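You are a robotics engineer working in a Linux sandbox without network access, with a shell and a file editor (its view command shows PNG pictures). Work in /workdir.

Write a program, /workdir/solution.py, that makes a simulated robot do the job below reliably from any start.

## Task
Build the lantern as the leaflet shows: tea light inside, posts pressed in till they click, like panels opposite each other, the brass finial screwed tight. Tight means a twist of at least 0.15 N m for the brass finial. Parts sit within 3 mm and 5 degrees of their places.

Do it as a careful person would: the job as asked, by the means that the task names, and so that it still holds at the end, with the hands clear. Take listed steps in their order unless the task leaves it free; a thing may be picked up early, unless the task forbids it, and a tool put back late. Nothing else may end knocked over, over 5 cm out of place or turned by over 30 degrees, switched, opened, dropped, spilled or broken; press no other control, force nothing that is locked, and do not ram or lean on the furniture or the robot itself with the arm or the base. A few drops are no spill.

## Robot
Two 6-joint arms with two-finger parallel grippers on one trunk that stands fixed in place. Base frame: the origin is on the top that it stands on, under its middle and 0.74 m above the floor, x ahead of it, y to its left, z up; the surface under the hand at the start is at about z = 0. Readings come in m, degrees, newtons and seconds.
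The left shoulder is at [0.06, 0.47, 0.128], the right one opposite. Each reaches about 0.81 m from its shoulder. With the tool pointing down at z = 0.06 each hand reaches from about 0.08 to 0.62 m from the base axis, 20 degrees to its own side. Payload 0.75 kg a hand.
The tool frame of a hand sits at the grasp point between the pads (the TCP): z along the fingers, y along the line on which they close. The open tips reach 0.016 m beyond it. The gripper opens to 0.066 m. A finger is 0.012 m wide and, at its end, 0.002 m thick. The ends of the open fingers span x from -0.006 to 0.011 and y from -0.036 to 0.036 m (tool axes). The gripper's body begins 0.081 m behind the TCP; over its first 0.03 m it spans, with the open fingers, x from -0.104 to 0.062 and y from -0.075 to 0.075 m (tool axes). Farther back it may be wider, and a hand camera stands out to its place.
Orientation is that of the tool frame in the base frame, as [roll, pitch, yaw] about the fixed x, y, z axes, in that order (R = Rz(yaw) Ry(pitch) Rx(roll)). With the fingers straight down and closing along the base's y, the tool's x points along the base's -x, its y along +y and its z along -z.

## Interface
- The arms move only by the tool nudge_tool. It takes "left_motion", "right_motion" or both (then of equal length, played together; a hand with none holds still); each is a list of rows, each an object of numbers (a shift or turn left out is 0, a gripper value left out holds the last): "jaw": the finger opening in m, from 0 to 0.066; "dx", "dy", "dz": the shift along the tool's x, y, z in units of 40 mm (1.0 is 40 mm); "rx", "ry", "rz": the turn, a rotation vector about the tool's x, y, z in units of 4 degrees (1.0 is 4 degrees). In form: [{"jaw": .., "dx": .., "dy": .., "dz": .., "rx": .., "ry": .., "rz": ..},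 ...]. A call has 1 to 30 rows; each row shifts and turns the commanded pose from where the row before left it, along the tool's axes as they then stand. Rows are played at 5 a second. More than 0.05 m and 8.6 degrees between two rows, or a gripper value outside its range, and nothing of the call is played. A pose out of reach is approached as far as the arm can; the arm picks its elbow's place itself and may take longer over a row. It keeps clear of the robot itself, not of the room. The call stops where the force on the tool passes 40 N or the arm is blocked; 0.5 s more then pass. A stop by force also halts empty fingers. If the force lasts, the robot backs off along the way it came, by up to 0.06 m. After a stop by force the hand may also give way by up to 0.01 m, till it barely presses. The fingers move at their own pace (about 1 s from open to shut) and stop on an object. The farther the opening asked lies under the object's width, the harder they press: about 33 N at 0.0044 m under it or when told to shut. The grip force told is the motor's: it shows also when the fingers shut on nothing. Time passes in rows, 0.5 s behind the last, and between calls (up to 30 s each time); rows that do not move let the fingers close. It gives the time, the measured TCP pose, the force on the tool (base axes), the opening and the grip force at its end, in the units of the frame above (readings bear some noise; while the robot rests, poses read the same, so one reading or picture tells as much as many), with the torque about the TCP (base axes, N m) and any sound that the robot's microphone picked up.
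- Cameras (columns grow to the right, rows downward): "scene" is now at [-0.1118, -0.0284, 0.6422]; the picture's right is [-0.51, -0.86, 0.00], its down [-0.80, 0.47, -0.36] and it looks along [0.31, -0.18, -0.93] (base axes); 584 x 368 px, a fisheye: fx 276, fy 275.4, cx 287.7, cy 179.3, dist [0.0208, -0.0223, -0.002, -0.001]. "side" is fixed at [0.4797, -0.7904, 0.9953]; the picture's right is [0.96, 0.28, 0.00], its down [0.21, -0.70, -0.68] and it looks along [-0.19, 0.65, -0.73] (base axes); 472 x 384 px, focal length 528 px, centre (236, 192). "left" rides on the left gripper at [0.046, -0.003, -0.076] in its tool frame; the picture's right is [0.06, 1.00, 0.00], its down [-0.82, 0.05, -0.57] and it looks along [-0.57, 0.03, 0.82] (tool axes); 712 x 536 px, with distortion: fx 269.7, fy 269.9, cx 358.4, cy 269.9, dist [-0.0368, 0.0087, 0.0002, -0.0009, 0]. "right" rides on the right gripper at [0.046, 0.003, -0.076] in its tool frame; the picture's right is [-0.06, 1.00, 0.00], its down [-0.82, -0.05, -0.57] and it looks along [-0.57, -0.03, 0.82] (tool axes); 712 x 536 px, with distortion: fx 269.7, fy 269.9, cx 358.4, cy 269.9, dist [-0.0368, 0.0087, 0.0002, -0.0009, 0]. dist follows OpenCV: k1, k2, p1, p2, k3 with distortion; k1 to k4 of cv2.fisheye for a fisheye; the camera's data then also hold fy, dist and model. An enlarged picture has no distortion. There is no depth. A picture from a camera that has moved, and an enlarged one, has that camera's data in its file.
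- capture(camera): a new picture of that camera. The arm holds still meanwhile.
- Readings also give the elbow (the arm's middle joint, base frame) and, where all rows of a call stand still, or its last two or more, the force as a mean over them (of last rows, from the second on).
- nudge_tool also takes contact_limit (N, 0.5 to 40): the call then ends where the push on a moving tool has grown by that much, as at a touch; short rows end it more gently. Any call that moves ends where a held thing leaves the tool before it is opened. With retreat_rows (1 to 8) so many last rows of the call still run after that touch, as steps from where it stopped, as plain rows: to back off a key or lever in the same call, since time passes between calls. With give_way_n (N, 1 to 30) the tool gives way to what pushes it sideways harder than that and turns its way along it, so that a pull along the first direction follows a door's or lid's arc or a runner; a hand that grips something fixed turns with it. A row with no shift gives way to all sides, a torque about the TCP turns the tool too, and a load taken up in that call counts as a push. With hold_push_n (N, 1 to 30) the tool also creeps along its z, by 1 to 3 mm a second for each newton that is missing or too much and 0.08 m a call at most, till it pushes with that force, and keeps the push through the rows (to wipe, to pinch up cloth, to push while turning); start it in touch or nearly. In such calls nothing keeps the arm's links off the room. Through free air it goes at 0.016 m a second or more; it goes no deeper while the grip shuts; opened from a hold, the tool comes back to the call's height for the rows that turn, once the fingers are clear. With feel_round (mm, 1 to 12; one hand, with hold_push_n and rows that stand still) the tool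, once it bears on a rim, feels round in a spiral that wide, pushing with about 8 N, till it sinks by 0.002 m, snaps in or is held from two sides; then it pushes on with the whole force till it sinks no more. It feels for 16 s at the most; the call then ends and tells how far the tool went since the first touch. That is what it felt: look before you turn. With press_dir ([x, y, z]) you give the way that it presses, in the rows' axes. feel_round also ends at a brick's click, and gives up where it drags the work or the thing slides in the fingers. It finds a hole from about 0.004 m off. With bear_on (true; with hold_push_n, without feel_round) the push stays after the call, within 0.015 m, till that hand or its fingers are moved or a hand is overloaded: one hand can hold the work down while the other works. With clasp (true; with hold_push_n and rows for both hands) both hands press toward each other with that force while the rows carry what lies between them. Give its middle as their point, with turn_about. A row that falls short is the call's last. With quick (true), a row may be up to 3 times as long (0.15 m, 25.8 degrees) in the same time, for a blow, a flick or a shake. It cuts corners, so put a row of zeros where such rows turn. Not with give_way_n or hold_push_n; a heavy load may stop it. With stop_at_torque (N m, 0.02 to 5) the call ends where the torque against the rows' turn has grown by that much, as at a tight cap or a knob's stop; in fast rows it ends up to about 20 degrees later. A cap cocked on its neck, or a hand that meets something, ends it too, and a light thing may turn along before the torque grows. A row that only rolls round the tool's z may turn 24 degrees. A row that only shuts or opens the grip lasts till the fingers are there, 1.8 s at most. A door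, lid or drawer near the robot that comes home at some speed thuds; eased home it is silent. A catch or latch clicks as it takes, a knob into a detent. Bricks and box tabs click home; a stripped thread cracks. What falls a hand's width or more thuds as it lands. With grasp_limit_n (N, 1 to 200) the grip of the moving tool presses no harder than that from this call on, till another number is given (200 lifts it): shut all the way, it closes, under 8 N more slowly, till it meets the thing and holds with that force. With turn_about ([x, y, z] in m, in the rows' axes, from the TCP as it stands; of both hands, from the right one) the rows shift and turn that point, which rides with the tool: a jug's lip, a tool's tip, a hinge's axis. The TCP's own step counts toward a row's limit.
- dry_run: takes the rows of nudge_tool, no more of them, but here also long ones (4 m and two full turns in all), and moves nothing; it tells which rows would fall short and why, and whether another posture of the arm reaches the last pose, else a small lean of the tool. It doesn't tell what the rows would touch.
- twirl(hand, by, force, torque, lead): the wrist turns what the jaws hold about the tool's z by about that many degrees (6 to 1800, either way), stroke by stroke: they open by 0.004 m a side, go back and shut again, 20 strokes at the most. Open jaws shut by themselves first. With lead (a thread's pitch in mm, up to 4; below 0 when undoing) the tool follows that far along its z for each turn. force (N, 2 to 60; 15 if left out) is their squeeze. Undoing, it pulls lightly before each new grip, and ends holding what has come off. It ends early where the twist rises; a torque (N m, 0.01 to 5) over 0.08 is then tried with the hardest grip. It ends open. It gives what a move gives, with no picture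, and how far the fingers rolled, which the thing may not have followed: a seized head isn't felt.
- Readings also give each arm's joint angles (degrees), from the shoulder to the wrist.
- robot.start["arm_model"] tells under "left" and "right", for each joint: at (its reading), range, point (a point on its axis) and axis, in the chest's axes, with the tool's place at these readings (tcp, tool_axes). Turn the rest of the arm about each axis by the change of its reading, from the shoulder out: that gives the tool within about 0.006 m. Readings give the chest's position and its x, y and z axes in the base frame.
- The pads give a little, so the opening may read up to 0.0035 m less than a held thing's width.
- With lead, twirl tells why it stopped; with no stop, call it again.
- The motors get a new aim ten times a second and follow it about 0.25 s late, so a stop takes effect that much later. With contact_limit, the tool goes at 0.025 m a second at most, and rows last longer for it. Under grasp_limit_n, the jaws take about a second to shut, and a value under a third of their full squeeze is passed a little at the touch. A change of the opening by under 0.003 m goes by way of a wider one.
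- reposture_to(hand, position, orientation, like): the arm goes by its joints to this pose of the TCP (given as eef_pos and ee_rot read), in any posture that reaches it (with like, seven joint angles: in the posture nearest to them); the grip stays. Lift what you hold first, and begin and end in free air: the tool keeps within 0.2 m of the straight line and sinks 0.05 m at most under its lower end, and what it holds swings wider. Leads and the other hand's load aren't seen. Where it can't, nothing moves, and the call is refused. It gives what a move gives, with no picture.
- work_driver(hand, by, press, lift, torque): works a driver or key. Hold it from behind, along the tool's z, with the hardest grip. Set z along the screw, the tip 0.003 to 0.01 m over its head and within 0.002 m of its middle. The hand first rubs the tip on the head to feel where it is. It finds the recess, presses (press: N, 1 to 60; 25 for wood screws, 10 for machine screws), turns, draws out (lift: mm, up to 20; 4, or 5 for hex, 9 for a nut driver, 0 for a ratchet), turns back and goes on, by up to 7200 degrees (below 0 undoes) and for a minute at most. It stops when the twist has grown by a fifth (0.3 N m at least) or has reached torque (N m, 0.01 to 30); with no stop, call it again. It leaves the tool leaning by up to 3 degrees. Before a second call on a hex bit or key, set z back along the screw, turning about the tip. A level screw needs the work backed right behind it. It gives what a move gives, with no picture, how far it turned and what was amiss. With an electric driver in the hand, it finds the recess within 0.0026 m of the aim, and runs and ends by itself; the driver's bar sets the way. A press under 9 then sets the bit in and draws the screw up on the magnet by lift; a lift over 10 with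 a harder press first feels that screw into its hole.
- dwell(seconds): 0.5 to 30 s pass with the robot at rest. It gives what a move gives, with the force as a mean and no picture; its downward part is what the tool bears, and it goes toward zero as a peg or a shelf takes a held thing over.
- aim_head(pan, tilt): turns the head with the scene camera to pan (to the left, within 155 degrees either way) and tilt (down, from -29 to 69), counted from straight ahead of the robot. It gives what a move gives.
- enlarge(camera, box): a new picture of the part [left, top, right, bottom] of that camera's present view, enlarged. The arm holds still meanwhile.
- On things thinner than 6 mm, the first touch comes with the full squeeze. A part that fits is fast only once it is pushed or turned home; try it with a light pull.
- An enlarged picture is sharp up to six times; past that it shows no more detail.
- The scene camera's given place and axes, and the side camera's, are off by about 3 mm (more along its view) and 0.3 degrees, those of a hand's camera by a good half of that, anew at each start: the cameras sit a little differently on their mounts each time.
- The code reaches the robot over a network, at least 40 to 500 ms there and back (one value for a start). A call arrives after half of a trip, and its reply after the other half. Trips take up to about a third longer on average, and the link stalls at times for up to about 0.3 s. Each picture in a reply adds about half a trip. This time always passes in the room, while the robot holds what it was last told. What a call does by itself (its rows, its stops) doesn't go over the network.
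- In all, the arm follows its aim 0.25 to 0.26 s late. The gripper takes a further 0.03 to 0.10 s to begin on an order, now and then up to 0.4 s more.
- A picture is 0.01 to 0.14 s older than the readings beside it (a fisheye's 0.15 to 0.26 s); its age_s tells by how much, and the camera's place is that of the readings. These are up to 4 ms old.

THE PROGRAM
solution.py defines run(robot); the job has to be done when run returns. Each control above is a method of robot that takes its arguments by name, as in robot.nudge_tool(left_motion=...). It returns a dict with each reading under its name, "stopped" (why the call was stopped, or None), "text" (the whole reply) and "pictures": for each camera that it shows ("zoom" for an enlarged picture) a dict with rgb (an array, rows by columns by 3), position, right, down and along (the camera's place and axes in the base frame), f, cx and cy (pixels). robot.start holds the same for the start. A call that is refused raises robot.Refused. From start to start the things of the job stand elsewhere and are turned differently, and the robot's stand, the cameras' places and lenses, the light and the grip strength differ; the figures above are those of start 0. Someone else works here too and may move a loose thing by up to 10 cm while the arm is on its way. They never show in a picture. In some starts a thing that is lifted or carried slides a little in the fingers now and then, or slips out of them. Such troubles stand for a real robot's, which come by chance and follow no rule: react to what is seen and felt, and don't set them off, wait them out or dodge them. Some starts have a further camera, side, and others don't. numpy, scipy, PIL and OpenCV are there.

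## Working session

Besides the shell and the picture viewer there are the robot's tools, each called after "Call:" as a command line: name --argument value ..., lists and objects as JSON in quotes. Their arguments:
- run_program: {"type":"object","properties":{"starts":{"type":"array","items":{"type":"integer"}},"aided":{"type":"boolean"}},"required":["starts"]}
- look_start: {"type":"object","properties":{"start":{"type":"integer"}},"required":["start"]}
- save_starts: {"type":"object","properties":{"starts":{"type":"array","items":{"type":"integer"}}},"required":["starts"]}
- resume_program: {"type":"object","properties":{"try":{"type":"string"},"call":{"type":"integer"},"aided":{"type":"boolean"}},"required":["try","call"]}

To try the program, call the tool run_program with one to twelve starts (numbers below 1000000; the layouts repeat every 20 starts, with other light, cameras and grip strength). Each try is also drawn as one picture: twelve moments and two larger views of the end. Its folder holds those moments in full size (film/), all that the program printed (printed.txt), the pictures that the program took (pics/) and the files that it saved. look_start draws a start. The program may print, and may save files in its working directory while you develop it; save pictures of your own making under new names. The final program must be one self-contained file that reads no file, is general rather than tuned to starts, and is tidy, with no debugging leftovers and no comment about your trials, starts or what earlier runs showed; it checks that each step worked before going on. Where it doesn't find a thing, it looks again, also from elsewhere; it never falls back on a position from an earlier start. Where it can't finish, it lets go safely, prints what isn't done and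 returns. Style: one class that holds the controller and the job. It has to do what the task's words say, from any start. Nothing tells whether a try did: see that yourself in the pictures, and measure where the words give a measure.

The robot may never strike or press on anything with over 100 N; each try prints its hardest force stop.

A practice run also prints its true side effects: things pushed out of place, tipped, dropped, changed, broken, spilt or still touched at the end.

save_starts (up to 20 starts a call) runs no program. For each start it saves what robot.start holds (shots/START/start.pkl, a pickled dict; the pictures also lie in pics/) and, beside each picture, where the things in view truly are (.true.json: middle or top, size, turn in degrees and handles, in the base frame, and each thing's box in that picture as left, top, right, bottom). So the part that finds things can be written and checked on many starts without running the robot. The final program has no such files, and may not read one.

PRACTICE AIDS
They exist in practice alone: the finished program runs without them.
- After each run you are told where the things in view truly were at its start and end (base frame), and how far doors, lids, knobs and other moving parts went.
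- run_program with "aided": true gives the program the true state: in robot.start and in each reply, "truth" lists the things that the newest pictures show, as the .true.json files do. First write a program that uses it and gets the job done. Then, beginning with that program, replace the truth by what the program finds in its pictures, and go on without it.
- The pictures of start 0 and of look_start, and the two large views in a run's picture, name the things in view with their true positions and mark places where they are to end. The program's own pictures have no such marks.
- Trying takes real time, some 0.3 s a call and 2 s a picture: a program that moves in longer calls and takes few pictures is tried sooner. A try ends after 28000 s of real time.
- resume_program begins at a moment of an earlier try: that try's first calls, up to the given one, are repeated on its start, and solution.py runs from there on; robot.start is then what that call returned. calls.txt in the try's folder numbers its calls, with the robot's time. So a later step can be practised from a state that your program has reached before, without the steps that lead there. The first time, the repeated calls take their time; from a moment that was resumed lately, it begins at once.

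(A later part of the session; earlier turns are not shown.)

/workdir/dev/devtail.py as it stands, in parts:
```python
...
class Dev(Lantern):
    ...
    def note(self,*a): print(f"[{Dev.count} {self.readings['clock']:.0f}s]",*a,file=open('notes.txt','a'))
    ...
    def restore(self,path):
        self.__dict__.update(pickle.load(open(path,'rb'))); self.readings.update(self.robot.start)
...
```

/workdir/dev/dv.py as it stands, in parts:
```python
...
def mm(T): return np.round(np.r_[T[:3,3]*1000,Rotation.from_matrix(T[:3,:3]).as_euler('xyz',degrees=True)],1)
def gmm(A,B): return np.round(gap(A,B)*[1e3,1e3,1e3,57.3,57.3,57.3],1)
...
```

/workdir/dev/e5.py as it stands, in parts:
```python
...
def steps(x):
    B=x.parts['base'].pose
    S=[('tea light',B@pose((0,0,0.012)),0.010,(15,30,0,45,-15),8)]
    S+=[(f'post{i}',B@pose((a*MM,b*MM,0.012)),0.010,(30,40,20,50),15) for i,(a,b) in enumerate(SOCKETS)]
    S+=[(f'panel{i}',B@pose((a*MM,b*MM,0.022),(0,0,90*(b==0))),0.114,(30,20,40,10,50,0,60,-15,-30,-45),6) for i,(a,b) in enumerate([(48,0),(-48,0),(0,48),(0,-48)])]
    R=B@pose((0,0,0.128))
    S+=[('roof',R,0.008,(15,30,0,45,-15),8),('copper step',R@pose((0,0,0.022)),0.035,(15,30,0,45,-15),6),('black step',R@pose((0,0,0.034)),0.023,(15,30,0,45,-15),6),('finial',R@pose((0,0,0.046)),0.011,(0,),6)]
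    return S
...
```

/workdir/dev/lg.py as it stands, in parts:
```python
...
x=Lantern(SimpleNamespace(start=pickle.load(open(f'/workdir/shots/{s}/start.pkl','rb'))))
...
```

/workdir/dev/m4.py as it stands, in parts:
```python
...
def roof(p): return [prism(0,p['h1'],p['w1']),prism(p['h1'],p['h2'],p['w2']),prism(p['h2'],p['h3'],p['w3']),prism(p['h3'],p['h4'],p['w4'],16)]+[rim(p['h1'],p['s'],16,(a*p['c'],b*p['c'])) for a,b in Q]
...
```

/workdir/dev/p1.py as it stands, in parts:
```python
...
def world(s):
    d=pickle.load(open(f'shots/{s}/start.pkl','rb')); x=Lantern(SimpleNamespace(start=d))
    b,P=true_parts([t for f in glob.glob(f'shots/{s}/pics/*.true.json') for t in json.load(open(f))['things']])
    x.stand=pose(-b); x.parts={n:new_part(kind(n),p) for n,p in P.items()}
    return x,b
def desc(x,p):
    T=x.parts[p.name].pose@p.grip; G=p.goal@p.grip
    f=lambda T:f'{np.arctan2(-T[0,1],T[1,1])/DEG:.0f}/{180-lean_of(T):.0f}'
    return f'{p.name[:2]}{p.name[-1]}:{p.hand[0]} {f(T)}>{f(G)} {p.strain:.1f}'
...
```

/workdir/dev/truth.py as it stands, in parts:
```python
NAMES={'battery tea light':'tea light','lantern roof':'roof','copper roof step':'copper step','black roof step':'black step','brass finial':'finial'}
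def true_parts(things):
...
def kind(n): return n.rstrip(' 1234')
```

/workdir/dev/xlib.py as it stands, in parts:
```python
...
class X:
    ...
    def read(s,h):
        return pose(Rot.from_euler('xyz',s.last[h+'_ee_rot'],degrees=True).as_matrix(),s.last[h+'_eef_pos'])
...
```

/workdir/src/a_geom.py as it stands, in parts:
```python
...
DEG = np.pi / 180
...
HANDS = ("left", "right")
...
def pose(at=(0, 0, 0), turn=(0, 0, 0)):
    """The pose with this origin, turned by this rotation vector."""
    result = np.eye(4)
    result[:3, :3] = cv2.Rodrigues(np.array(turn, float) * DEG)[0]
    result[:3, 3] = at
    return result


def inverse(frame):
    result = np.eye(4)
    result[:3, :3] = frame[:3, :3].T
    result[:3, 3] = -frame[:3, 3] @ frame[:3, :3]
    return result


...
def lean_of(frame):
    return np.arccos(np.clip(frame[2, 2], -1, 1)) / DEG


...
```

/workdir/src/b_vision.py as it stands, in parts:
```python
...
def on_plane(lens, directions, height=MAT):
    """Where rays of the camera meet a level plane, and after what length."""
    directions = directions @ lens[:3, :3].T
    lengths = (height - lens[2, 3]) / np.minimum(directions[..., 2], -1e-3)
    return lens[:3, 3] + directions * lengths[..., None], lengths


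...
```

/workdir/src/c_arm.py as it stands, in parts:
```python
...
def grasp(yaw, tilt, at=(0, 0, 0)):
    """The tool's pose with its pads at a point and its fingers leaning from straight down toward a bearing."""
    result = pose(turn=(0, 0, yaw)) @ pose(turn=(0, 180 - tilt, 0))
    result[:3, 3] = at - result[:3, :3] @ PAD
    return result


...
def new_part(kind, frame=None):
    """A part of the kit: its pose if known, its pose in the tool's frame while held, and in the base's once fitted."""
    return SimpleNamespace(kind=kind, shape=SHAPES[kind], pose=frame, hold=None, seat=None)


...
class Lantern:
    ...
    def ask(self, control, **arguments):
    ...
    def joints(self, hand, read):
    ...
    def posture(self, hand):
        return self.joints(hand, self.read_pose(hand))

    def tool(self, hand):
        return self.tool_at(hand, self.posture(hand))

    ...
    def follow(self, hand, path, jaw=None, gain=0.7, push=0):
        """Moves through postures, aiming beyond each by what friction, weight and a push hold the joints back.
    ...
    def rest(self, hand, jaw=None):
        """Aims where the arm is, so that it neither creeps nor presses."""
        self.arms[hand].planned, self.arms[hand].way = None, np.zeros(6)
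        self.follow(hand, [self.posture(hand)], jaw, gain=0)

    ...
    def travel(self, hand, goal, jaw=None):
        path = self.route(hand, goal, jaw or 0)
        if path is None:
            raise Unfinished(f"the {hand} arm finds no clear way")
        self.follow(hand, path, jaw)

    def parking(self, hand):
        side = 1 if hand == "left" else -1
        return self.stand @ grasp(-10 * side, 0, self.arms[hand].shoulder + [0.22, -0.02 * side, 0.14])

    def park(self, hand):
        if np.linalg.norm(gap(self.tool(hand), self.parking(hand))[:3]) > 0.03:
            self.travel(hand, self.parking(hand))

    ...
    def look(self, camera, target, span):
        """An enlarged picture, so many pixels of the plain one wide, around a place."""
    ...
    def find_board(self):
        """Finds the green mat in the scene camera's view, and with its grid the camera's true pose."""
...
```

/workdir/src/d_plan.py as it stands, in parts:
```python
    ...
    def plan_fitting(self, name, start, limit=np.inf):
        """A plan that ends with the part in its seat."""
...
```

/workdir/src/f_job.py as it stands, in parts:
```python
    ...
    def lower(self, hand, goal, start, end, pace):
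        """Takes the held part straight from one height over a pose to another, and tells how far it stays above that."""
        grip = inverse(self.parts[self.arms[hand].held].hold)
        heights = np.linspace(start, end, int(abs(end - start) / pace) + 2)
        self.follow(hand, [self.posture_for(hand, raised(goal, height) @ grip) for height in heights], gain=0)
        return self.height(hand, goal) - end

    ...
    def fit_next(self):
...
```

```bash
cd /workdir; cat dev/devtail.py dev/dv.py dev/truth.py dev/e7.py dev/build.sh dev/n.sh dev/lg.py dev/mock.py dev/p1.py; ls runs
```

```text
import pickle, time, os
class Dev(Lantern):
    log=[]; count=0; t0=time.time()
    def ask(self,control,**kw):
        try: r=super().ask(control,**kw)
        finally: Dev.count+=1
        Dev.log.append(dict(n=Dev.count,name=control,kw=kw,r={k:v for k,v in r.items() if k!='pictures'},aim={h:a.aim.copy() for h,a in self.arms.items()}))
        if r.get('stopped'): self.note('STOP',control,r['stopped'])
        if r.get('heard'): self.note('HEARD',r['heard'])
        return r
    def note(self,*a): print(f"[{Dev.count} {self.readings['clock']:.0f}s]",*a,file=open('notes.txt','a'))
    def check(self,tag):
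        pickle.dump({k:v for k,v in self.__dict__.items() if k!='robot'},open(f'ck_{tag}.pkl','wb')); self.note('checkpoint',tag)
    def restore(self,path):
        self.__dict__.update(pickle.load(open(path,'rb'))); self.readings.update(self.robot.start)
    def measure(self,name,guess,spread,views):
        r=super().measure(name,guess,spread,views)
        self.note('fit',name,mm(r.pose),'d',gmm(guess,r.pose),round(float(r.match),2),r.points)
        sheet([draw(v,[(self.parts[name].shape,r.pose)],crop=400) for v in views],len(views),f'fit_{Dev.count:03d}_{name.replace(" ","")}.png')
        return r
    def dump(self): pickle.dump(Dev.log,open('log.pkl','wb')); print('real',round(time.time()-Dev.t0))
def run(robot):
    x=Dev(robot)
    try: main(x)
    finally: x.dump()
def draw(view,items,scale=1.0,crop=None):
    im=(255*(view.rgb/255)**0.7).astype(np.uint8); pts=[]
    for form,frame in items:
        eye=view.lens[:3,3]; le=carry(inverse(frame),eye)
        fc=np.einsum("nkj,nj->nk",form.faces,unit(le-form.points)); cr=(form.faces[:,0]*form.faces[:,1]).sum(1)
        k=(fc.max(1)>0)&((fc.min(1)<0)|(cr<0.6)|(cr>0.9999)); P=carry(frame,form.points)
        k&=in_sight(form.points,le,form.solids)&in_sight(P,eye,view.screens)&within(view,pixels(view,P)); pts.append(pixels(view,P[k]))
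    pts=np.concatenate(pts); lo=np.zeros(2,int)
    if crop and len(pts):
        lo=np.maximum(pts.min(0)-20,0).astype(int); hi=(pts.max(0)+20).astype(int); im=im[lo[1]:hi[1],lo[0]:hi[0]]; scale=crop/max(im.shape[:2])
    elif crop: scale=crop/max(im.shape[:2])
    im=cv2.resize(im,None,fx=scale,fy=scale,interpolation=cv2.INTER_CUBIC)
    for u in (pts-lo+0.5)*scale-0.5: cv2.circle(im,(int(u[0]*16),int(u[1]*16)),12,(255,0,255),-1,cv2.LINE_AA,4)
    if crop: im=np.pad(im[:crop,:crop],((0,max(0,crop-im.shape[0])),(0,max(0,crop-im.shape[1])),(0,0)))
    return im
def sheet(ims,cols,path):
    H=max(i.shape[0] for i in ims); W=max(i.shape[1] for i in ims)
    ims=[np.pad(i,((0,H-i.shape[0]),(0,W-i.shape[1]),(0,0))) for i in ims]; ims+=[ims[0]*0]*(-len(ims)%cols)
    cv2.imwrite(path,np.vstack([np.hstack(ims[i:i+cols]) for i in range(0,len(ims),cols)])[...,::-1])
def mm(T): return np.round(np.r_[T[:3,3]*1000,Rotation.from_matrix(T[:3,:3]).as_euler('xyz',degrees=True)],1)
def gmm(A,B): return np.round(gap(A,B)*[1e3,1e3,1e3,57.3,57.3,57.3],1)
np.set_printoptions(precision=2,suppress=True,linewidth=220)
NAMES={'battery tea light':'tea light','lantern roof':'roof','copper roof step':'copper step','black roof step':'black step','brass finial':'finial'}
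def true_parts(things):
    tr={t['name']:t for t in things}; b=np.array(tr['lantern base']['centre'])*[1,1,0]; P={}
    P['base']=pose(UP*MAT)
    for k,n in NAMES.items():
        t=tr[k]; c=np.array(t['centre'])-b; h=t['size'][2]; tilt=t.get('tilt',0)
        if tilt>45: R=pose(turn=(0,0,t['yaw']))@pose(turn=(0,tilt,0))
        elif tilt>3: R=pose(turn=(0,-tilt,0) if c[0]<-0.09 else (-tilt,0,0))@pose(turn=(0,0,t['yaw']))
        else: R=pose(turn=(0,0,t['yaw']))
        P[n]=pose(c)@R@pose(UP*-h/2)
    for i,(a,y) in enumerate([(5,225),(-50,225),(5,170),(-50,170)]): P[f'post {i+1}']=pose(np.array([a,y,9])*MM)
    for n,a in zip(('tree panel 1','tree panel 2','sunburst panel 1','sunburst panel 2'),[-57,47,-5,99]): P[n]=pose(np.array([a,-205,9])*MM,(0,0,90))
    return b,P
def kind(n): return n.rstrip(' 1234')
def setup(x):
    for h in HANDS:
        q=x.posture(h); e=x.joints(h,x.parking(h)); x.follow(h,list(np.linspace(q,e,12)[1:]),jaw=0.066)
    x.find_board(); x.note('stand',mm(x.stand))
    b,P=true_parts(x.robot.start['truth']+x.readings['truth'])
    for n,p in P.items():
        if n!='base': x.parts[n]=new_part(kind(n),p)
    for h,s in zip(HANDS,(1,-1)):
        for yaw,tilt,at in((-90,0,(0.0,0.15,0.22)),(-20,-15,(0.08,0.17,0.21)),(-110,25,(0.03,0.12,0.19))):
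            T=grasp(yaw*s,tilt,np.array(at)*[1,s,1]); x.travel(h,T); v=x.look(h,on_plane(x.tool(h)@x.arms[h].mount,np.array([0,-0.25,1]))[0],480)
        x.park(h)
    x.check('setup')
def main(x):
    setup(x)
    while x.steps: h=x.fit_next()
    for k in range(3):
        r=x.ask('twirl',hand=h,by=1800,torque=0.2,lead=1.0); x.note(r['text'])
        if r['stopped']: break
#!/bin/sh
cd /workdir; cat src/*.py dev/dv.py dev/truth.py dev/devtail.py "$@" > solution.py; python3 -m py_compile solution.py
sed 's/  */ /g; s/\[ /[/g' runs/$1/notes.txt | cut -c1-170
import sys,pickle
exec(''.join(open(f'/workdir/src/{n}.py').read() for n in('a_geom','b_vision','c_arm'))+'\n'+open('/workdir/dev/dv.py').read())
run,h,a,b=sys.argv[1],sys.argv[2],int(sys.argv[3]),int(sys.argv[4])
L=pickle.load(open(f'/workdir/runs/{run}/log.pkl','rb')); s=int(run.split('start')[1])%20
x=Lantern(SimpleNamespace(start=pickle.load(open(f'/workdir/shots/{s}/start.pkl','rb'))))
for e in L[a-1:b]:
    if e['name'] in('enlarge','capture'): continue
    x.readings.update(e['r']); T=x.read_pose(h); rows=e['kw'].get(h+'_motion',[])
    print(e['n'],len(rows),{k:v for k,v in e['kw'].items() if 'motion' not in k and k!='press_dir'},'at',np.round(T[:3,3]*1e3,1),'aim-read',gmm(T,e['aim'][h]),'lag',np.round((x.joints(h,e['aim'][h])-x.posture(h))/DEG,2),'F',e['r'][h+'_wrist_force'],(e['r']['text'].split('head pan, tilt')[1].split('\n',1)[1:] or [''])[0][:150].replace('\n',' ') if len(sys.argv)>5 else '')
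"""Kinematic smoke test: python3 dev/mock.py START (uses solution.py with perfect senses)"""
import sys,os,pickle,json,glob
exec(open('/workdir/solution.py').read())
s=int(sys.argv[1]); d=pickle.load(open(f'/workdir/shots/{s}/start.pkl','rb'))
d['truth']=[t for f in glob.glob(f'/workdir/shots/{s}/pics/*.true.json') for t in json.load(open(f))['things']]
os.makedirs('/tmp/mock',exist_ok=True); os.chdir('/tmp/mock')
FRICTION*=0
class Rob:
    start=d
    def __init__(s): s.r={k:v for k,v in d.items() if k!='pictures'}; s.T={}
    def reply(s): s.r['clock']+=1; return dict(s.r,stopped=None,text='',pictures={})
    def nudge_tool(s,**kw):
        for h in HANDS:
            T=s.T.get(h,X.read_pose(h))
            for row in kw.get(h+'_motion',[]):
                v=np.array([row.get(k,0) for k in('dx','dy','dz','rx','ry','rz')]); assert np.linalg.norm(v[:3])*0.04<0.05 and np.linalg.norm(v[3:])*4<8.6
                T=T@pose(v[:3]*0.04,v[3:]*4)
                if 'jaw' in row:
                    assert 0<=row['jaw']<=0.066
                    near=min(X.parts.values(),key=lambda p:np.linalg.norm((p.pose-X.stand@T)[:2,3])+(p.seat is not None)) if row['jaw']==0 else None
                    s.r[h+'_width']=near.shape.width if near else row['jaw']
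            s.T[h]=T; s.r[h+'_eef_pos']=T[:3,3].tolist(); s.r[h+'_ee_rot']=Rotation.from_matrix(T[:3,:3]).as_euler('xyz',degrees=True).tolist()
        return s.reply()
    def twirl(s,**kw): return s.reply()
class M(Dev):
    def find_board(x):
        b,P=true_parts(d['truth']); x.stand=pose(-b); x.parts['base']=new_part('base',P['base']); x.parts['base'].seat=np.eye(4)
    def look(x,camera,target,span): return SimpleNamespace(camera=camera,located=True)
    def measure(x,name,guess,spread,views): return SimpleNamespace(pose=guess,match=0.4,points=200,covariance=np.eye(6)*1e-8)
    def check(x,tag): pass
X=M(Rob()); main(X); print('calls',Dev.count,'real',time.time()-Dev.t0)
import sys,pickle,time,json,glob
exec(''.join(open(f'src/{n}.py').read() for n in('a_geom','b_vision','c_arm','d_plan'))+'\n'+open('dev/dv.py').read()+open('dev/truth.py').read())
def world(s):
    d=pickle.load(open(f'shots/{s}/start.pkl','rb')); x=Lantern(SimpleNamespace(start=d))
    b,P=true_parts([t for f in glob.glob(f'shots/{s}/pics/*.true.json') for t in json.load(open(f))['things']])
    x.stand=pose(-b); x.parts={n:new_part(kind(n),p) for n,p in P.items()}
    return x,b
def desc(x,p):
    T=x.parts[p.name].pose@p.grip; G=p.goal@p.grip
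    f=lambda T:f'{np.arctan2(-T[0,1],T[1,1])/DEG:.0f}/{180-lean_of(T):.0f}'
    return f'{p.name[:2]}{p.name[-1]}:{p.hand[0]} {f(T)}>{f(G)} {p.strain:.1f}'
def detour(x,n,out):
    p=x.plan_detour(n,x.parts[n].pose,x.fixtures()+x.part_solids([n]))
    if not p: out.append('**FAIL '+n); return False
    out.append('{'+desc(x,p)+f' at {np.round(p.goal[:2,3]*1000)} lean {lean_of(p.goal):.0f}'+'}')
    x.parts[n].pose=p.goal if lean_of(p.goal)>LYING else resting(x.parts[n].shape,p.goal[:3,3],yaw_of(p.goal),0); return True
def job(x):
    out=[]
    for n in ('roof','copper step','black step','finial'):
        P=x.parts[n].pose
        if np.hypot(*P[:2,3])<0.2 and not x.plan_fitting(n,P,2.8) : out.append('{early'); detour(x,n,out)
    while x.steps:
        names=[n for n,p in x.parts.items() if p.kind==x.steps[0][0] and p.seat is None]
        for k in range(4):
            best=None
            for n in names: best=x.plan_fitting(n,x.parts[n].pose,best.strain if best else np.inf) or best
            if best: out.append(desc(x,best)); break
            if not detour(x,names[0],out): break
        p=x.parts[best.name if best else names[0]]; p.seat=x.steps.pop(0)[1]; p.pose=x.parts['base'].pose@p.seat
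    return out
if __name__=='__main__':
  for s in map(int,sys.argv[1:]):
    x,b=world(s); t=time.time(); out=job(x)
    print(s,b[:2],f'{time.time()-t:.0f}s',' | '.join(out),flush=True)
002_start1
003_start1
004_start1
005_start1
006_start16
006_start7
006_start9
007_start10
007_start16
007_start7
007_start9
008_start1
009_start1
010_start1
011_start1
011_start7
012_start1
012_start12
012_start3
013_start1
013_start12
013_start3
014_start2
015_start1
015_start2
015_start3
015_start7
016_start2
017_start2
018_start1
018_start12
018_start3
```

```bash
cd /workdir; tail -30 runs/018_start1/notes.txt | cut -c1-900; tail -5 runs/018_start1/calls.txt | cut -c1-300; ls runs/018_start1 | head -50
```

```text
[315 730s] near [ 0.1 -1.4  1.2] [-0.1 -0.  -0.2]
[316 732s] near [ 0.2 -0.9 -0.4] [ 0.2 -0.5  0.3]
[317 734s] near [ 2.  0. -1.] [0.1 0.1 0.1]
[318 736s] near [-0.8 -0.  -2. ] [0.3 0.  0.1]
[319 738s] TRY finial 0.011 [ 0.   0.2 10.8  0.3 -0.   0.1] [-0.5 -1.1  6.6 -0.3  0.1  0.1] [6.2, -17.8, 5.7] IN
[319 738s] checkpoint 0
[320 753s] STOP twirl it has come off its thread and is still held
[320 753s] clock: 753.3
left_eef_pos: [0.2097, -0.0054, 0.2075]
left_ee_rot: [177.2, -1.0, 7.9]
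left_wrist_force: [-0.1, 2.1, -0.1]
left_wrist_torque: [-0.14, -0.05, -0.1]
left_width: 0.0231
left_grip_force: 13.0
left_joint angles: [72.8, 27.4, 0.0, 54.9, -0.6, 94.7, -99.4]
left_elbow: [0.1147, 0.2868, 0.3676]
right_eef_pos: [0.2729, -0.444, 0.2761]
right_ee_rot: [177.4, 2.8, -169.9]
right_wrist_force: [-0.2, 0.0, 0.2]
right_wrist_torque: [-0.01, -0.01, -0.01]
right_width: 0.0188
right_grip_force: 0.0
right_joint angles: [4.2, -28.3, 0.0, 107.7, 2.9, 98.0, -5.5]
right_elbow: [-0.0258, -0.4761, 0.4202]
chest position: [-0.0, -0.0, 0.1281]
chest axes: [[1.0, 0.0, 0.0], [0.0, 1.0, 0.0], [0.0, 0.0, 1.0]]
head pan, tilt: [0.1, 62.1]
fingers rolled: 103.0
strokes: 3
stopped: it has come off its thread and is still held
316 732.0 s nudge_tool
317 734.1 s nudge_tool
318 736.1 s nudge_tool
319 737.9 s nudge_tool
320 753.3 s twirl
calls.txt
ck_0.pkl
ck_1.pkl
ck_10.pkl
ck_11.pkl
ck_12.pkl
ck_2.pkl
ck_3.pkl
ck_4.pkl
ck_5.pkl
ck_6.pkl
ck_7.pkl
ck_8.pkl
ck_9.pkl
ck_setup.pkl
film
film.png
fit_005_base.png
fit_021_tealight.png
fit_028_base.png
fit_028_tealight.png
fit_043_post4.png
fit_050_base.png
fit_050_post4.png
fit_062_post2.png
fit_069_base.png
fit_069_post2.png
fit_082_base.png
fit_082_post2.png
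fit_100_post1.png
fit_108_base.png
fit_108_post1.png
fit_125_post3.png
fit_132_base.png
fit_132_post3.png
fit_143_treepanel1.png
fit_151_base.png
fit_151_treepanel1.png
fit_169_treepanel2.png
fit_176_base.png
fit_176_treepanel2.png
fit_189_sunburstpanel1.png
fit_196_base.png
fit_196_sunburstpanel1.png
fit_212_sunburstpanel2.png
fit_219_base.png
fit_219_sunburstpanel2.png
fit_233_roof.png
fit_240_base.png
fit_240_roof.png
```

```bash
cd /workdir; cat > dev/e12.py <<'EOF'
def tr(x,names=('brass finial',)):
    r=x.ask('capture',camera='scene')
    return [(t['name'],t['centre'],t.get('yaw'),t.get('tilt')) for t in r['truth'] if any(n in t['name'] for n in names)]
def brief(x,h,r):
    return (x.readings[h+'_eef_pos'],x.readings[h+'_ee_rot'],x.readings[h+'_joint angles'][-1],x.readings[h+'_width'],x.readings[h+'_wrist_force'],x.readings[h+'_wrist_torque'],r['text'].split('head pan, tilt')[1].split('\n',1)[1:])
def main(x):
    x.restore('/workdir/runs/018_start1/ck_0.pkl'); h='left'
    x.note(x.readings[h+'_eef_pos'],x.readings[h+'_ee_rot'],x.readings[h+'_joint angles'],tr(x))
    for by,lead in ((-60,1.0),(-200,1.0),(-360,1.0),(60,1.0)):
        try:
            r=x.ask('twirl',hand=h,by=by,torque=0.2,lead=lead); x.note(by,brief(x,h,r),tr(x))
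        except x.robot.Refused as e: x.note('refused',e)
EOF
sh dev/build.sh dev/e12.py; for s in 1 3 12; do grep -A25 "checkpoint 0" runs/018_start$s/notes.txt | grep -E "STOP|HEARD|rolled|strokes|eef_pos|ee_rot" | cut -c1-150; done; python3 dev/lg.py 018_start1 left 317 320 t; python3 dev/lg.py 018_start3 right 388 390 t
```

```text
[320 753s] STOP twirl it has come off its thread and is still held
left_eef_pos: [0.2097, -0.0054, 0.2075]
left_ee_rot: [177.2, -1.0, 7.9]
right_eef_pos: [0.2729, -0.444, 0.2761]
right_ee_rot: [177.4, 2.8, -169.9]
fingers rolled: 103.0
strokes: 3
[390 873s] STOP twirl the arm has no room for the strokes
left_eef_pos: [0.2803, 0.4486, 0.2717]
left_ee_rot: [-177.8, 2.0, 171.9]
right_eef_pos: [0.265, -0.0408, 0.2038]
right_ee_rot: [179.9, -1.9, 69.3]
fingers rolled: 119.0
strokes: 6
stopped: the arm has no room for the strokes
[292 600s] STOP twirl it has come off its thread and is still held
[292 600s] HEARD pop, pop
left_eef_pos: [0.213, 0.0539, 0.2106]
left_ee_rot: [179.0, -0.2, -38.0]
right_eef_pos: [0.2797, -0.4536, 0.2761]
right_ee_rot: [-176.6, 0.9, -171.5]
fingers rolled: 130.0
strokes: 2
317 6 {} at [213.9  -3.8 213.5] aim-read [-3.8  1.2  6.1 -0.7  0.4 -0.2] lag [-0.15 -0.91  0.34 -0.56  0.01 -0.04] F [7.0, -16.5, 6.4] 
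318 6 {} at [211.   -3.9 212.5] aim-read [-2.   1.3  7.6 -0.9  0.3 -0.2] lag [ 0.06 -0.93  0.07 -0.6   0.09  0.2 ] F [5.6, -16.5, 5.1] 
319 4 {} at [210.5  -5.1 208.4] aim-read [-2.   2.2  7.1 -0.5  0.2 -0.3] lag [ 0.02 -0.86  0.05 -0.4   0.38  0.23] F [6.2, -17.8, 5.7] 
320 0 {'hand': 'left', 'by': 1800, 'torque': 0.2, 'lead': 1.0} at [209.7  -5.4 207.5] aim-read [ -1.2   2.5   8.   -2.5   6.5 127.6] lag [   0.23   -0.51   -0.7    -0.67    1.13 -127.6 ] F [-0.1, 2.1, -0.1] fingers rolled: 103.0 strokes: 3 stopped: it has come off its thread and is still held
388 6 {} at [263.  -39.7 211.5] aim-read [-3.6  0.1  5.9  0.9 -0.   0.8] lag [ 0.25 -0.93  0.35  0.37 -0.28 -0.52] F [4.2, 6.6, 1.1] 
389 4 {} at [262.8 -40.2 205.8] aim-read [-3.2  0.2  6.5  1.2 -0.1  0.8] lag [ 0.16 -1.1   0.5   0.48 -0.54 -0.63] F [6.3, 13.4, 4.0] 
390 0 {'hand': 'right', 'by': 1800, 'torque': 0.2, 'lead': 1.0} at [265.  -40.8 203.8] aim-read [ -5.4   0.8   8.5  -2.7  -6.1 169.6] lag [   0.66   -0.79   -0.38   -0.06    0.47 -169.07] F [-0.1, 1.3, -0.2] fingers rolled: 119.0 strokes: 6 stopped: the arm has no room for the strokes
```

Call:
resume_program --try "018_start1" --call 319 --aided true

```text
start 1: the program crashed; ended at 728 s after 0 calls; force stops 1, the hardest at 41 N; side effects: ln finial is still touched; picture: runs/019_start1/film.png
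truly, at the start (base frame, m): battery tea light middle [0.31, -0.112, 0.029], turned -65.0 degrees; copper tree panel middle [0.158, -0.2, 0.061], turned -90.0 degrees; gold sunburst panel middle [0.21, -0.2, 0.061], turned -90.0 degrees; copper tree panel middle [0.262, -0.2, 0.061], turned -90.0 degrees; gold sunburst panel middle [0.314, -0.2, 0.061], turned -90.0 degrees; lantern roof middle [0.347, 0.245, 0.038], turned -85.0 degrees; copper roof step middle [0.384, 0.053, 0.015], turned -44.0 degrees; black roof step middle [0.255, 0.137, 0.015], turned 15.0 degrees; grooved post middle [0.165, 0.175, 0.071], turned -90.0 degrees; grooved post middle [0.22, 0.175, 0.071], turned -90.0 degrees; grooved post middle [0.165, 0.23, 0.071], turned -90.0 degrees; grooved post middle [0.22, 0.23, 0.071], turned -90.0 degrees; brass finial middle [0.31, 0.11, 0.027], turned 3.0 degrees; lantern leaflet middle [0.53, 0.018, 0.133], turned -90.0 degrees; lantern base middle [0.215, 0.005, 0.02], turned -90.0 degrees; lantern project board middle [0.265, 0.005, 0.015], turned -90.0 degrees
truly, at the end (base frame, m): battery tea light middle [0.215, 0.003, 0.041], turned 74.0 degrees; copper tree panel middle [0.224, 0.08, 0.031], turned 8.0 degrees; gold sunburst panel middle [0.294, 0.0, 0.082], turned -133.0 degrees; copper tree panel middle [0.216, -0.044, 0.083], turned 180.0 degrees; gold sunburst panel middle [0.167, 0.004, 0.083], turned -91.0 degrees; lantern roof middle [0.215, 0.004, 0.165], turned 180.0 degrees; copper roof step middle [0.214, 0.004, 0.164], turned -1.0 degrees; black roof step middle [0.26, 0.132, 0.015], turned 23.0 degrees; grooved post middle [0.263, -0.044, 0.083], turned -90.0 degrees; grooved post middle [0.168, 0.052, 0.083],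 turned -90.0 degrees; grooved post middle [0.167, -0.044, 0.083], turned 180.0 degrees; grooved post middle [0.301, 0.107, 0.017], turned 53.0 degrees; brass finial middle [0.217, 0.009, 0.213], turned -59.0 degrees; lantern base middle [0.215, 0.004, 0.02], turned -90.0 degrees; lantern project board middle [0.265, 0.005, 0.015], turned -90.0 degrees; blue t-shirt middle [0.359, -0.41, 0.038]
Traceback (most recent call last):
  File "solution.py", line 1221, in run
    x=Dev(robot)
  File "solution.py", line 571, in __init__
    self.arms = {hand: self.describe_arm(hand) for hand in HANDS}
                       ~~~~~~~~~~~~~~~~~^^^^^^
  File "solution.py", line 594, in describe_arm
    mount=inverse(read) @ lens_pose(self.plain[hand]), aim=read, planned=None,
                                    ~~~~~~~~~~^^^^^^
KeyError: 'left'
```

```bash
cd /workdir; cat >> dev/devtail.py <<'EOF'
def resumed(robot,path):
    x=Dev.__new__(Dev); x.robot=robot; x.restore(path); return x
EOF
cat > dev/e12.py <<'EOF'
def tr(x,names=('brass finial',)):
    r=x.ask('capture',camera='scene')
    return [(t['name'],t['centre'],t.get('yaw'),t.get('tilt')) for t in r['truth'] if any(n in t['name'] for n in names)]
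def brief(x,h,r):
    return (x.readings[h+'_eef_pos'],x.readings[h+'_ee_rot'],x.readings[h+'_joint angles'][-1],x.readings[h+'_width'],x.readings[h+'_wrist_force'],x.readings[h+'_wrist_torque'],r['text'].split('head pan, tilt')[1].split('\n',1)[1:])
def run(robot):
    x=resumed(robot,'/workdir/runs/018_start1/ck_0.pkl'); h='left'
    print(x.readings[h+'_eef_pos'],x.readings[h+'_ee_rot'],x.readings[h+'_joint angles'],tr(x))
    for by,lead in ((-60,1.0),(-200,1.0),(-360,1.0),(60,1.0)):
        try:
            r=x.ask('twirl',hand=h,by=by,torque=0.2,lead=lead); print(by,brief(x,h,r),tr(x))
        except x.robot.Refused as e: print('refused',e)
EOF
sh dev/build.sh dev/e12.py
```

```text
(no output)
```

Call:
resume_program --try "018_start1" --call 319 --aided true

```text
start 1: the program ran to its end; ended at 744 s after 9 calls; force stops 0; side effects: none; picture: runs/020_start1/film.png
truly, at the start (base frame, m): battery tea light middle [0.31, -0.112, 0.029], turned -65.0 degrees; copper tree panel middle [0.158, -0.2, 0.061], turned -90.0 degrees; gold sunburst panel middle [0.21, -0.2, 0.061], turned -90.0 degrees; copper tree panel middle [0.262, -0.2, 0.061], turned -90.0 degrees; gold sunburst panel middle [0.314, -0.2, 0.061], turned -90.0 degrees; lantern roof middle [0.347, 0.245, 0.038], turned -85.0 degrees; copper roof step middle [0.384, 0.053, 0.015], turned -44.0 degrees; black roof step middle [0.255, 0.137, 0.015], turned 15.0 degrees; grooved post middle [0.165, 0.175, 0.071], turned -90.0 degrees; grooved post middle [0.22, 0.175, 0.071], turned -90.0 degrees; grooved post middle [0.165, 0.23, 0.071], turned -90.0 degrees; grooved post middle [0.22, 0.23, 0.071], turned -90.0 degrees; brass finial middle [0.31, 0.11,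 0.027], turned 3.0 degrees; lantern leaflet middle [0.53, 0.018, 0.133], turned -90.0 degrees; lantern base middle [0.215, 0.005, 0.02], turned -90.0 degrees; lantern project board middle [0.265, 0.005, 0.015], turned -90.0 degrees
truly, at the end (base frame, m): copper tree panel middle [0.224, 0.08, 0.031], turned 8.0 degrees; gold sunburst panel middle [0.294, 0.0, 0.082], turned -133.0 degrees; copper tree panel middle [0.216, -0.044, 0.083], turned 180.0 degrees; gold sunburst panel middle [0.167, 0.004, 0.083], turned -91.0 degrees; lantern roof middle [0.215, 0.004, 0.165], turned 180.0 degrees; copper roof step middle [0.215, 0.004, 0.164], turned -1.0 degrees; black roof step middle [0.26, 0.132, 0.015], turned 23.0 degrees; grooved post middle [0.263, -0.044, 0.083], turned -90.0 degrees; grooved post middle [0.168, 0.052, 0.083], turned -90.0 degrees; grooved post middle [0.167, -0.044, 0.083], turned 180.0 degrees; grooved post middle [0.301, 0.107, 0.017], turned 57.0 degrees; brass finial middle [0.038, 0.053, 0.018], turned 34.0 degrees; lantern base middle [0.215, 0.004, 0.02], turned -90.0 degrees; lantern project board middle [0.265, 0.005, 0.015], turned -90.0 degrees; blue t-shirt middle [0.359, -0.41, 0.038]; grey shirt tray middle [0.355, -0.415, 0.025], turned -90.0 degrees
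[0.2124, -0.0022, 0.2439] [-178.1, 5.4, 136.5] [72.5, 26.1, 0.0, 50.2, -1.0, 98.1, 28.7] [('brass finial', [0.217, 0.009, 0.213], -59.0, 17)]
-60 ([0.2104, -0.0016, 0.2442], [-174.2, 1.0, -163.8], 88.6, 0.0143, [3.6, -9.3, 3.3], [0.17, -0.01, 0.01], ['heard: thud\nstops so far: 1, the hardest at 41 N\nfingers rolled: -60.0\nstrokes: 1']) [('brass finial', [0.038, 0.053, 0.018], 34.0, 0)]
-200 ([0.2102, -0.0018, 0.2448], [-174.2, 0.9, -163.8], 88.6, 0.0001, [1.9, -6.1, 2.1], [0.19, -0.04, -0.08], ['stops so far: 1, the hardest at 41 N\nfingers rolled: 0.0\nstrokes: 0\nstopped: the jaws are shut, and hold nothing']) [('brass finial', [0.038, 0.053, 0.018], 34.0, 0)]
-360 ([0.21, -0.0018, 0.2449], [-174.1, 0.9, -163.8], 88.6, 0.0001, [2.7, -5.5, 2.5], [0.13, -0.04, -0.07], ['stops so far: 1, the hardest at 41 N\nfingers rolled: 0.0\nstrokes: 0\nstopped: the jaws are shut, and hold nothing']) [('brass finial', [0.038, 0.053, 0.018], 34.0, 0)]
60 ([0.2099, -0.0018, 0.245], [-174.1, 0.9, -163.8], 88.6, 0.0001, [1.8, -4.1, 1.3], [0.1, -0.04, -0.08], ['stops so far: 1, the hardest at 41 N\nfingers rolled: 0.0\nstrokes: 0\nstopped: the jaws are shut, and hold nothing']) [('brass finial', [0.038, 0.053, 0.018], 34.0, 0)]
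```

```bash
cd /workdir; cat > dev/e13.py <<'EOF'
def tr(x,h,names=('brass finial','lantern roof')):
    r=x.ask('capture',camera='scene'); T={t['name']:t for t in r['truth']}
    return [(np.round(np.array(T[n]['centre'])*1000,1).tolist(),T[n].get('yaw'),T[n].get('tilt')) for n in names if n in T]
def brief(x,h):
    r=x.readings
    return (np.round(np.array(r[h+'_eef_pos'])*1000,1).tolist(),round(x.posture(h)[5]/DEG),r[h+'_width'],r[h+'_wrist_force'],r[h+'_wrist_torque'])
def tail(r): return r['text'].split('head pan, tilt')[1].split('\n',1)[1:]
def setup(x):
    for h in HANDS:
        q=x.posture(h); e=x.joints(h,x.parking(h)); x.follow(h,list(np.linspace(q,e,12)[1:]),jaw=0.066)
    x.find_board(); x.note('stand',mm(x.stand))
    b,P=true_parts(x.robot.start['truth']+x.readings['truth'])
    for n,p in P.items():
        if n!='base': x.parts[n]=new_part(kind(n),p)
    for h,s in zip(HANDS,(1,-1)):
        for yaw,tilt,at in((-90,0,(0.0,0.15,0.22)),(-20,-15,(0.08,0.17,0.21)),(-110,25,(0.03,0.12,0.19))):
            T=grasp(yaw*s,tilt,np.array(at)*[1,s,1]); x.travel(h,T); v=x.look(h,on_plane(x.tool(h)@x.arms[h].mount,np.array([0,-0.25,1]))[0],480)
        x.park(h)
def main(x):
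    setup(x)
    x.steps=x.steps[-4:]; roof=x.parts['roof']; roof.seat=x.steps.pop(0)[1]
    x.parts['old']=new_part('base',x.parts['base'].pose); x.parts['base'].pose=roof.pose@inverse(roof.seat)
    while x.steps: h=x.fit_next()
    part=x.parts['finial']; goal=part.pose
    x.note('placed',gmm(goal,x.tool(h)@part.hold),brief(x,h),tr(x,h))
    x.lower(h,goal,0.007,0.0,0.002); x.note('lowered',gmm(goal,x.tool(h)@part.hold),brief(x,h),tr(x,h))
    a=x.arms[h]
    def turn(to):
        q=a.planned.copy(); e=q.copy(); e[5]=to*DEG
        x.follow(h,list(np.linspace(q,e,int(abs(e[5]-q[5])/(7.5*DEG))+2)[1:]),gain=0); x.note('turn',to,brief(x,h),tr(x,h))
    turn(-150)
    for to in (-100,-50,0,50,100,150): turn(to)
    x.rest(h); x.note('rest',brief(x,h),tr(x,h))
    for by,lead in ((180,1.0),(360,1.0),(720,1.0),(1800,1.0),(1800,1.0)):
        r=x.ask('twirl',hand=h,by=by,torque=0.2,lead=lead); x.note(by,brief(x,h),tail(r),tr(x,h))
EOF
sh dev/build.sh dev/e13.py; python3 - <<'EOF'
import pickle,json,glob
exec(''.join(open(f'/workdir/src/{n}.py').read() for n in('a_geom','b_vision','c_arm'))+'\n'+open('/workdir/dev/dv.py').read()+open('/workdir/dev/truth.py').read())
for s in range(20):
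    b,P=true_parts([t for f in glob.glob(f'/workdir/shots/{s}/pics/*.true.json') for t in json.load(open(f))['things']])
    print(s,b[:2],{k[:3]:tuple(int(v) for v in np.round(P[k][:3,3]*1000))+((int(lean_of(P[k])),) if lean_of(P[k])>2 else ()) for k in NAMES.values()})
EOF
```

```text
0 [ 0.27 -0.04] {'tea': (10, 279, 9), 'roo': (137, 210, 9), 'cop': (169, -47, 9), 'bla': (138, -163, 9), 'fin': (-126, -38, 0)}
1 [0.21 0.01] {'tea': (95, -117, 9), 'roo': (132, 240, 9), 'cop': (169, 48, 9), 'bla': (40, 132, 9), 'fin': (95, 105, 9)}
2 [0.32 0.1 ] {'tea': (168, -171, 9), 'roo': (122, 222, 9), 'cop': (129, -6, 9), 'bla': (176, 78, 9), 'fin': (109, 54, 9)}
3 [ 0.27 -0.04] {'tea': (151, -31, 9), 'roo': (111, 167, 9), 'cop': (123, 45, 9), 'bla': (136, -197, 9), 'fin': (133, -287, 9)}
4 [0.27 0.01] {'tea': (115, 85, 9), 'roo': (122, 222, 9), 'cop': (117, -4, 9), 'bla': (175, -71, 9), 'fin': (-136, 146, 0)}
5 [0.21 0.06] {'tea': (-36, 104, 9), 'roo': (122, 222, 9), 'cop': (131, -117, 9), 'bla': (179, -49, 9), 'fin': (-10, -289, 9)}
6 [0.27 0.01] {'tea': (-108, -80, 6, 19), 'roo': (117, 188, 9), 'cop': (167, -46, 9), 'bla': (-14, -116, 9), 'fin': (179, -249, 9)}
7 [0.32 0.01] {'tea': (21, 111, 9), 'roo': (122, 222, 9), 'cop': (-114, -102, 6, 12), 'bla': (-80, 102, 9), 'fin': (-136, -178, 17, 116)}
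8 [0.27 0.06] {'tea': (96, 103, 9), 'roo': (122, 222, 9), 'cop': (148, -171, 9), 'bla': (182, 91, 9), 'fin': (93, -129, 9)}
9 [0.27 0.06] {'tea': (-109, -124, 6, 19), 'roo': (105, 197, 9), 'cop': (173, 7, 9), 'bla': (-62, 279, 9), 'fin': (186, -246, 9)}
10 [0.27 0.01] {'tea': (-111, -57, 5, 18), 'roo': (-82, 317, 7, 6), 'cop': (165, 6, 9), 'bla': (-23, 103, 9), 'fin': (127, -72, 9)}
11 [0.32 0.01] {'tea': (44, -116, 9), 'roo': (122, 222, 9), 'cop': (103, -48, 9), 'bla': (151, -207, 9), 'fin': (-217, -191, 0)}
12 [0.21 0.06] {'tea': (-111, 59, 5, 18), 'roo': (122, 222, 9), 'cop': (-100, -228, 9, 18), 'bla': (-77, 293, 9), 'fin': (-41, 132, 9)}
13 [0.27 0.01] {'tea': (-89, -104, 9), 'roo': (122, 222, 9), 'cop': (144, 112, 9), 'bla': (-110, -15, 6, 17), 'fin': (75, -122, 9)}
14 [0.27 0.06] {'tea': (51, -109, 9), 'roo': (122, 222, 9), 'cop': (-183, -185, 0), 'bla': (115, 47, 9), 'fin': (162, -252, 9)}
15 [0.32 0.01] {'tea': (-154, 226, 0), 'roo': (122, 222, 9), 'cop': (163, 2, 9), 'bla': (25, 264, 9), 'fin': (-77, 115, 9)}
16 [0.21 0.06] {'tea': (3, 280, 9), 'roo': (122, 222, 9), 'cop': (-43, -106, 9), 'bla': (178, 102, 9), 'fin': (-153, -44, 17, 116)}
17 [0.27 0.01] {'tea': (-97, 149, 9), 'roo': (122, 222, 9), 'cop': (7, 110, 9), 'bla': (100, -7, 9), 'fin': (91, 95, 9)}
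18 [ 0.17 -0.04] {'tea': (-108, 248, 6, 19), 'roo': (122, 222, 9), 'cop': (154, -138, 9), 'bla': (-134, -86, 0), 'fin': (-13, -120, 9)}
19 [0.27 0.06] {'tea': (-8, -120, 9), 'roo': (122, 222, 9), 'cop': (140, 53, 9), 'bla': (140, -190, 9), 'fin': (-68, -276, 9)}
```

Call:
run_program --starts '[5,18]' --aided true

```text
start 5: the program crashed; ended at 154 s after 62 calls; force stops 0; side effects: none; picture: runs/021_start5/film.png
truly, at the start (base frame, m): battery tea light middle [0.179, 0.159, 0.029], turned -71.0 degrees; copper tree panel middle [0.158, -0.15, 0.061], turned -90.0 degrees; gold sunburst panel middle [0.21, -0.15, 0.061], turned -90.0 degrees; copper tree panel middle [0.262, -0.15, 0.061], turned -90.0 degrees; gold sunburst panel middle [0.314, -0.15, 0.061], turned -90.0 degrees; lantern roof middle [0.337, 0.277, 0.038], turned -87.0 degrees; copper roof step middle [0.346, -0.062, 0.015], turned 165.0 degrees; black roof step middle [0.394, 0.006, 0.015], turned 160.0 degrees; grooved post middle [0.165, 0.225, 0.071], turned -90.0 degrees; grooved post middle [0.22, 0.225, 0.071], turned -90.0 degrees; grooved post middle [0.165, 0.28, 0.071], turned -90.0 degrees; grooved post middle [0.22, 0.28, 0.071], turned -90.0 degrees; brass finial middle [0.205, -0.234, 0.027], turned -147.0 degrees; lantern leaflet middle [0.525, 0.055, 0.133], turned -90.0 degrees; lantern base middle [0.215, 0.055, 0.02], turned -90.0 degrees; lantern project board middle [0.265, 0.055, 0.015], turned -90.0 degrees
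truly, at the end (base frame, m): battery tea light middle [0.179, 0.159, 0.029], turned -71.0 degrees; copper tree panel middle [0.158, -0.15, 0.061], turned -90.0 degrees; gold sunburst panel middle [0.21, -0.15, 0.061], turned -90.0 degrees; copper tree panel middle [0.262, -0.15, 0.061], turned -90.0 degrees; gold sunburst panel middle [0.314, -0.15, 0.061], turned -90.0 degrees; lantern roof middle [0.336, 0.278, 0.038], turned -87.0 degrees; copper roof step middle [0.336, 0.278, 0.037], turned -177.0 degrees; black roof step middle [0.337, 0.278, 0.049], turned 93.0 degrees; grooved post middle [0.165, 0.225, 0.071], turned -90.0 degrees; grooved post middle [0.22, 0.225, 0.071], turned -90.0 degrees; grooved post middle [0.165, 0.28, 0.071], turned -90.0 degrees; grooved post middle [0.22, 0.28, 0.071], turned -90.0 degrees; brass finial middle [0.205, -0.234, 0.027], turned -147.0 degrees; red t-shirt middle [0.35, 0.479, 0.039]; white shirt tray middle [0.355, 0.475, 0.025], turned -90.0 degrees; blue t-shirt middle [0.359, -0.36, 0.038]
real 265
Traceback (most recent call last):
  File "solution.py", line 1222, in run
    try: main(x)
         ~~~~^^^
  File "solution.py", line 1248, in main
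    while x.steps: h=x.fit_next()
                     ~~~~~~~~~~^^
  File "solution.py", line 1151, in fit_next
    part, base = self.parts[plan.name], self.parts["base"]
                            ^^^^^^^^^
AttributeError: 'NoneType' object has no attribute 'name'

start 18: the program crashed; ended at 49 s after 19 calls; force stops 0; side effects: none; picture: runs/021_start18/film.png
truly, at the start (base frame, m): battery tea light middle [0.05, 0.203, 0.025], turned 64.0 degrees; copper tree panel middle [0.108, -0.25, 0.061], turned -90.0 degrees; gold sunburst panel middle [0.16, -0.25, 0.061], turned -90.0 degrees; copper tree panel middle [0.212, -0.25, 0.061], turned -90.0 degrees; gold sunburst panel middle [0.264, -0.25, 0.061], turned -90.0 degrees; lantern roof middle [0.287, 0.177, 0.038], turned -87.0 degrees; copper roof step middle [0.319, -0.183, 0.015], turned 64.0 degrees; black roof step middle [0.031, -0.131, 0.006], turned -49.0 degrees; grooved post middle [0.115, 0.125, 0.071], turned -90.0 degrees; grooved post middle [0.17, 0.125, 0.071], turned -90.0 degrees; grooved post middle [0.115, 0.18, 0.071], turned -90.0 degrees; grooved post middle [0.17, 0.18, 0.071], turned -90.0 degrees; brass finial middle [0.152, -0.165, 0.027], turned -94.0 degrees; lantern leaflet middle [0.481, -0.035, 0.133], turned -90.0 degrees; lantern project board middle [0.215, -0.045, 0.015], turned -90.0 degrees; lantern base middle [0.165, -0.045, 0.02], turned -90.0 degrees
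truly, at the end (base frame, m): battery tea light middle [0.05, 0.203, 0.025], turned 64.0 degrees; copper tree panel middle [0.108, -0.25, 0.061], turned -90.0 degrees; gold sunburst panel middle [0.16, -0.25, 0.061], turned -90.0 degrees; copper tree panel middle [0.212, -0.25, 0.061], turned -90.0 degrees; gold sunburst panel middle [0.264, -0.25, 0.061], turned -90.0 degrees; lantern roof middle [0.287, 0.177, 0.038], turned -87.0 degrees; copper roof step middle [0.319, -0.183, 0.015], turned 64.0 degrees; black roof step middle [0.031, -0.131, 0.006], turned -49.0 degrees; grooved post middle [0.115, 0.125, 0.071], turned -90.0 degrees; grooved post middle [0.17, 0.125, 0.071], turned -90.0 degrees; grooved post middle [0.115, 0.18, 0.071], turned -90.0 degrees; grooved post middle [0.17, 0.18, 0.071], turned -90.0 degrees; brass finial middle [0.152, -0.165, 0.027], turned -94.0 degrees; blue t-shirt middle [0.309, -0.459, 0.038]; red t-shirt middle [0.3, 0.379, 0.039]; grey shirt tray middle [0.305, -0.465, 0.025], turned -90.0 degrees
real 78
Traceback (most recent call last):
  File "solution.py", line 1222, in run
    try: main(x)
         ~~~~^^^
  File "solution.py", line 1248, in main
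    while x.steps: h=x.fit_next()
                     ~~~~~~~~~~^^
  File "solution.py", line 1151, in fit_next
    part, base = self.parts[plan.name], self.parts["base"]
                            ^^^^^^^^^
AttributeError: 'NoneType' object has no attribute 'name'
```

```bash
cd /workdir; cat > /tmp/q.py <<'EOF'
import sys; sys.argv=['x']
__name__='m'
exec(open('/workdir/dev/p1.py').read())
for s in range(20):
    x,b=world(s); x.steps=x.steps[-4:]; roof=x.parts['roof']; roof.seat=x.steps.pop(0)[1]
    x.parts['old']=new_part('base',x.parts['base'].pose); x.parts['base'].pose=roof.pose@inverse(roof.seat)
    out=[]
    for n in ('copper step','black step','finial'):
        p=x.plan_fitting(n,x.parts[n].pose,6)
        out.append(desc(x,p) if p else 'FAIL')
        if not p: break
        q=x.parts[n]; q.seat=x.steps.pop(0)[1]; q.pose=x.parts['base'].pose@q.seat
    if 'FAIL' not in out: print(s,out)
EOF
timeout 550 python3 /tmp/q.py
```

```text
1 ['cop:l -44/15>5/15 0.4', 'blp:l -75/15>-85/15 1.9', 'fil:l -57/0>-25/0 0.3']
2 ['cop:l -33/15>3/15 0.3', 'blp:l -49/15>3/15 0.3', 'fil:l -43/0>-42/0 0.3']
4 ['cop:l -71/15>3/15 0.4', 'blp:l -18/30>-87/30 1.4', 'fil:l -124/0>-27/0 0.3']
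15 ['cop:l -29/15>3/15 0.7', 'blp:l 100/15>-87/15 2.5', 'fil:l -141/0>-27/0 2.1']
17 ['cop:l -63/15>-87/15 0.9', 'blp:l -15/15>3/15 0.4', 'fil:l -45/0>-12/0 0.3']
```

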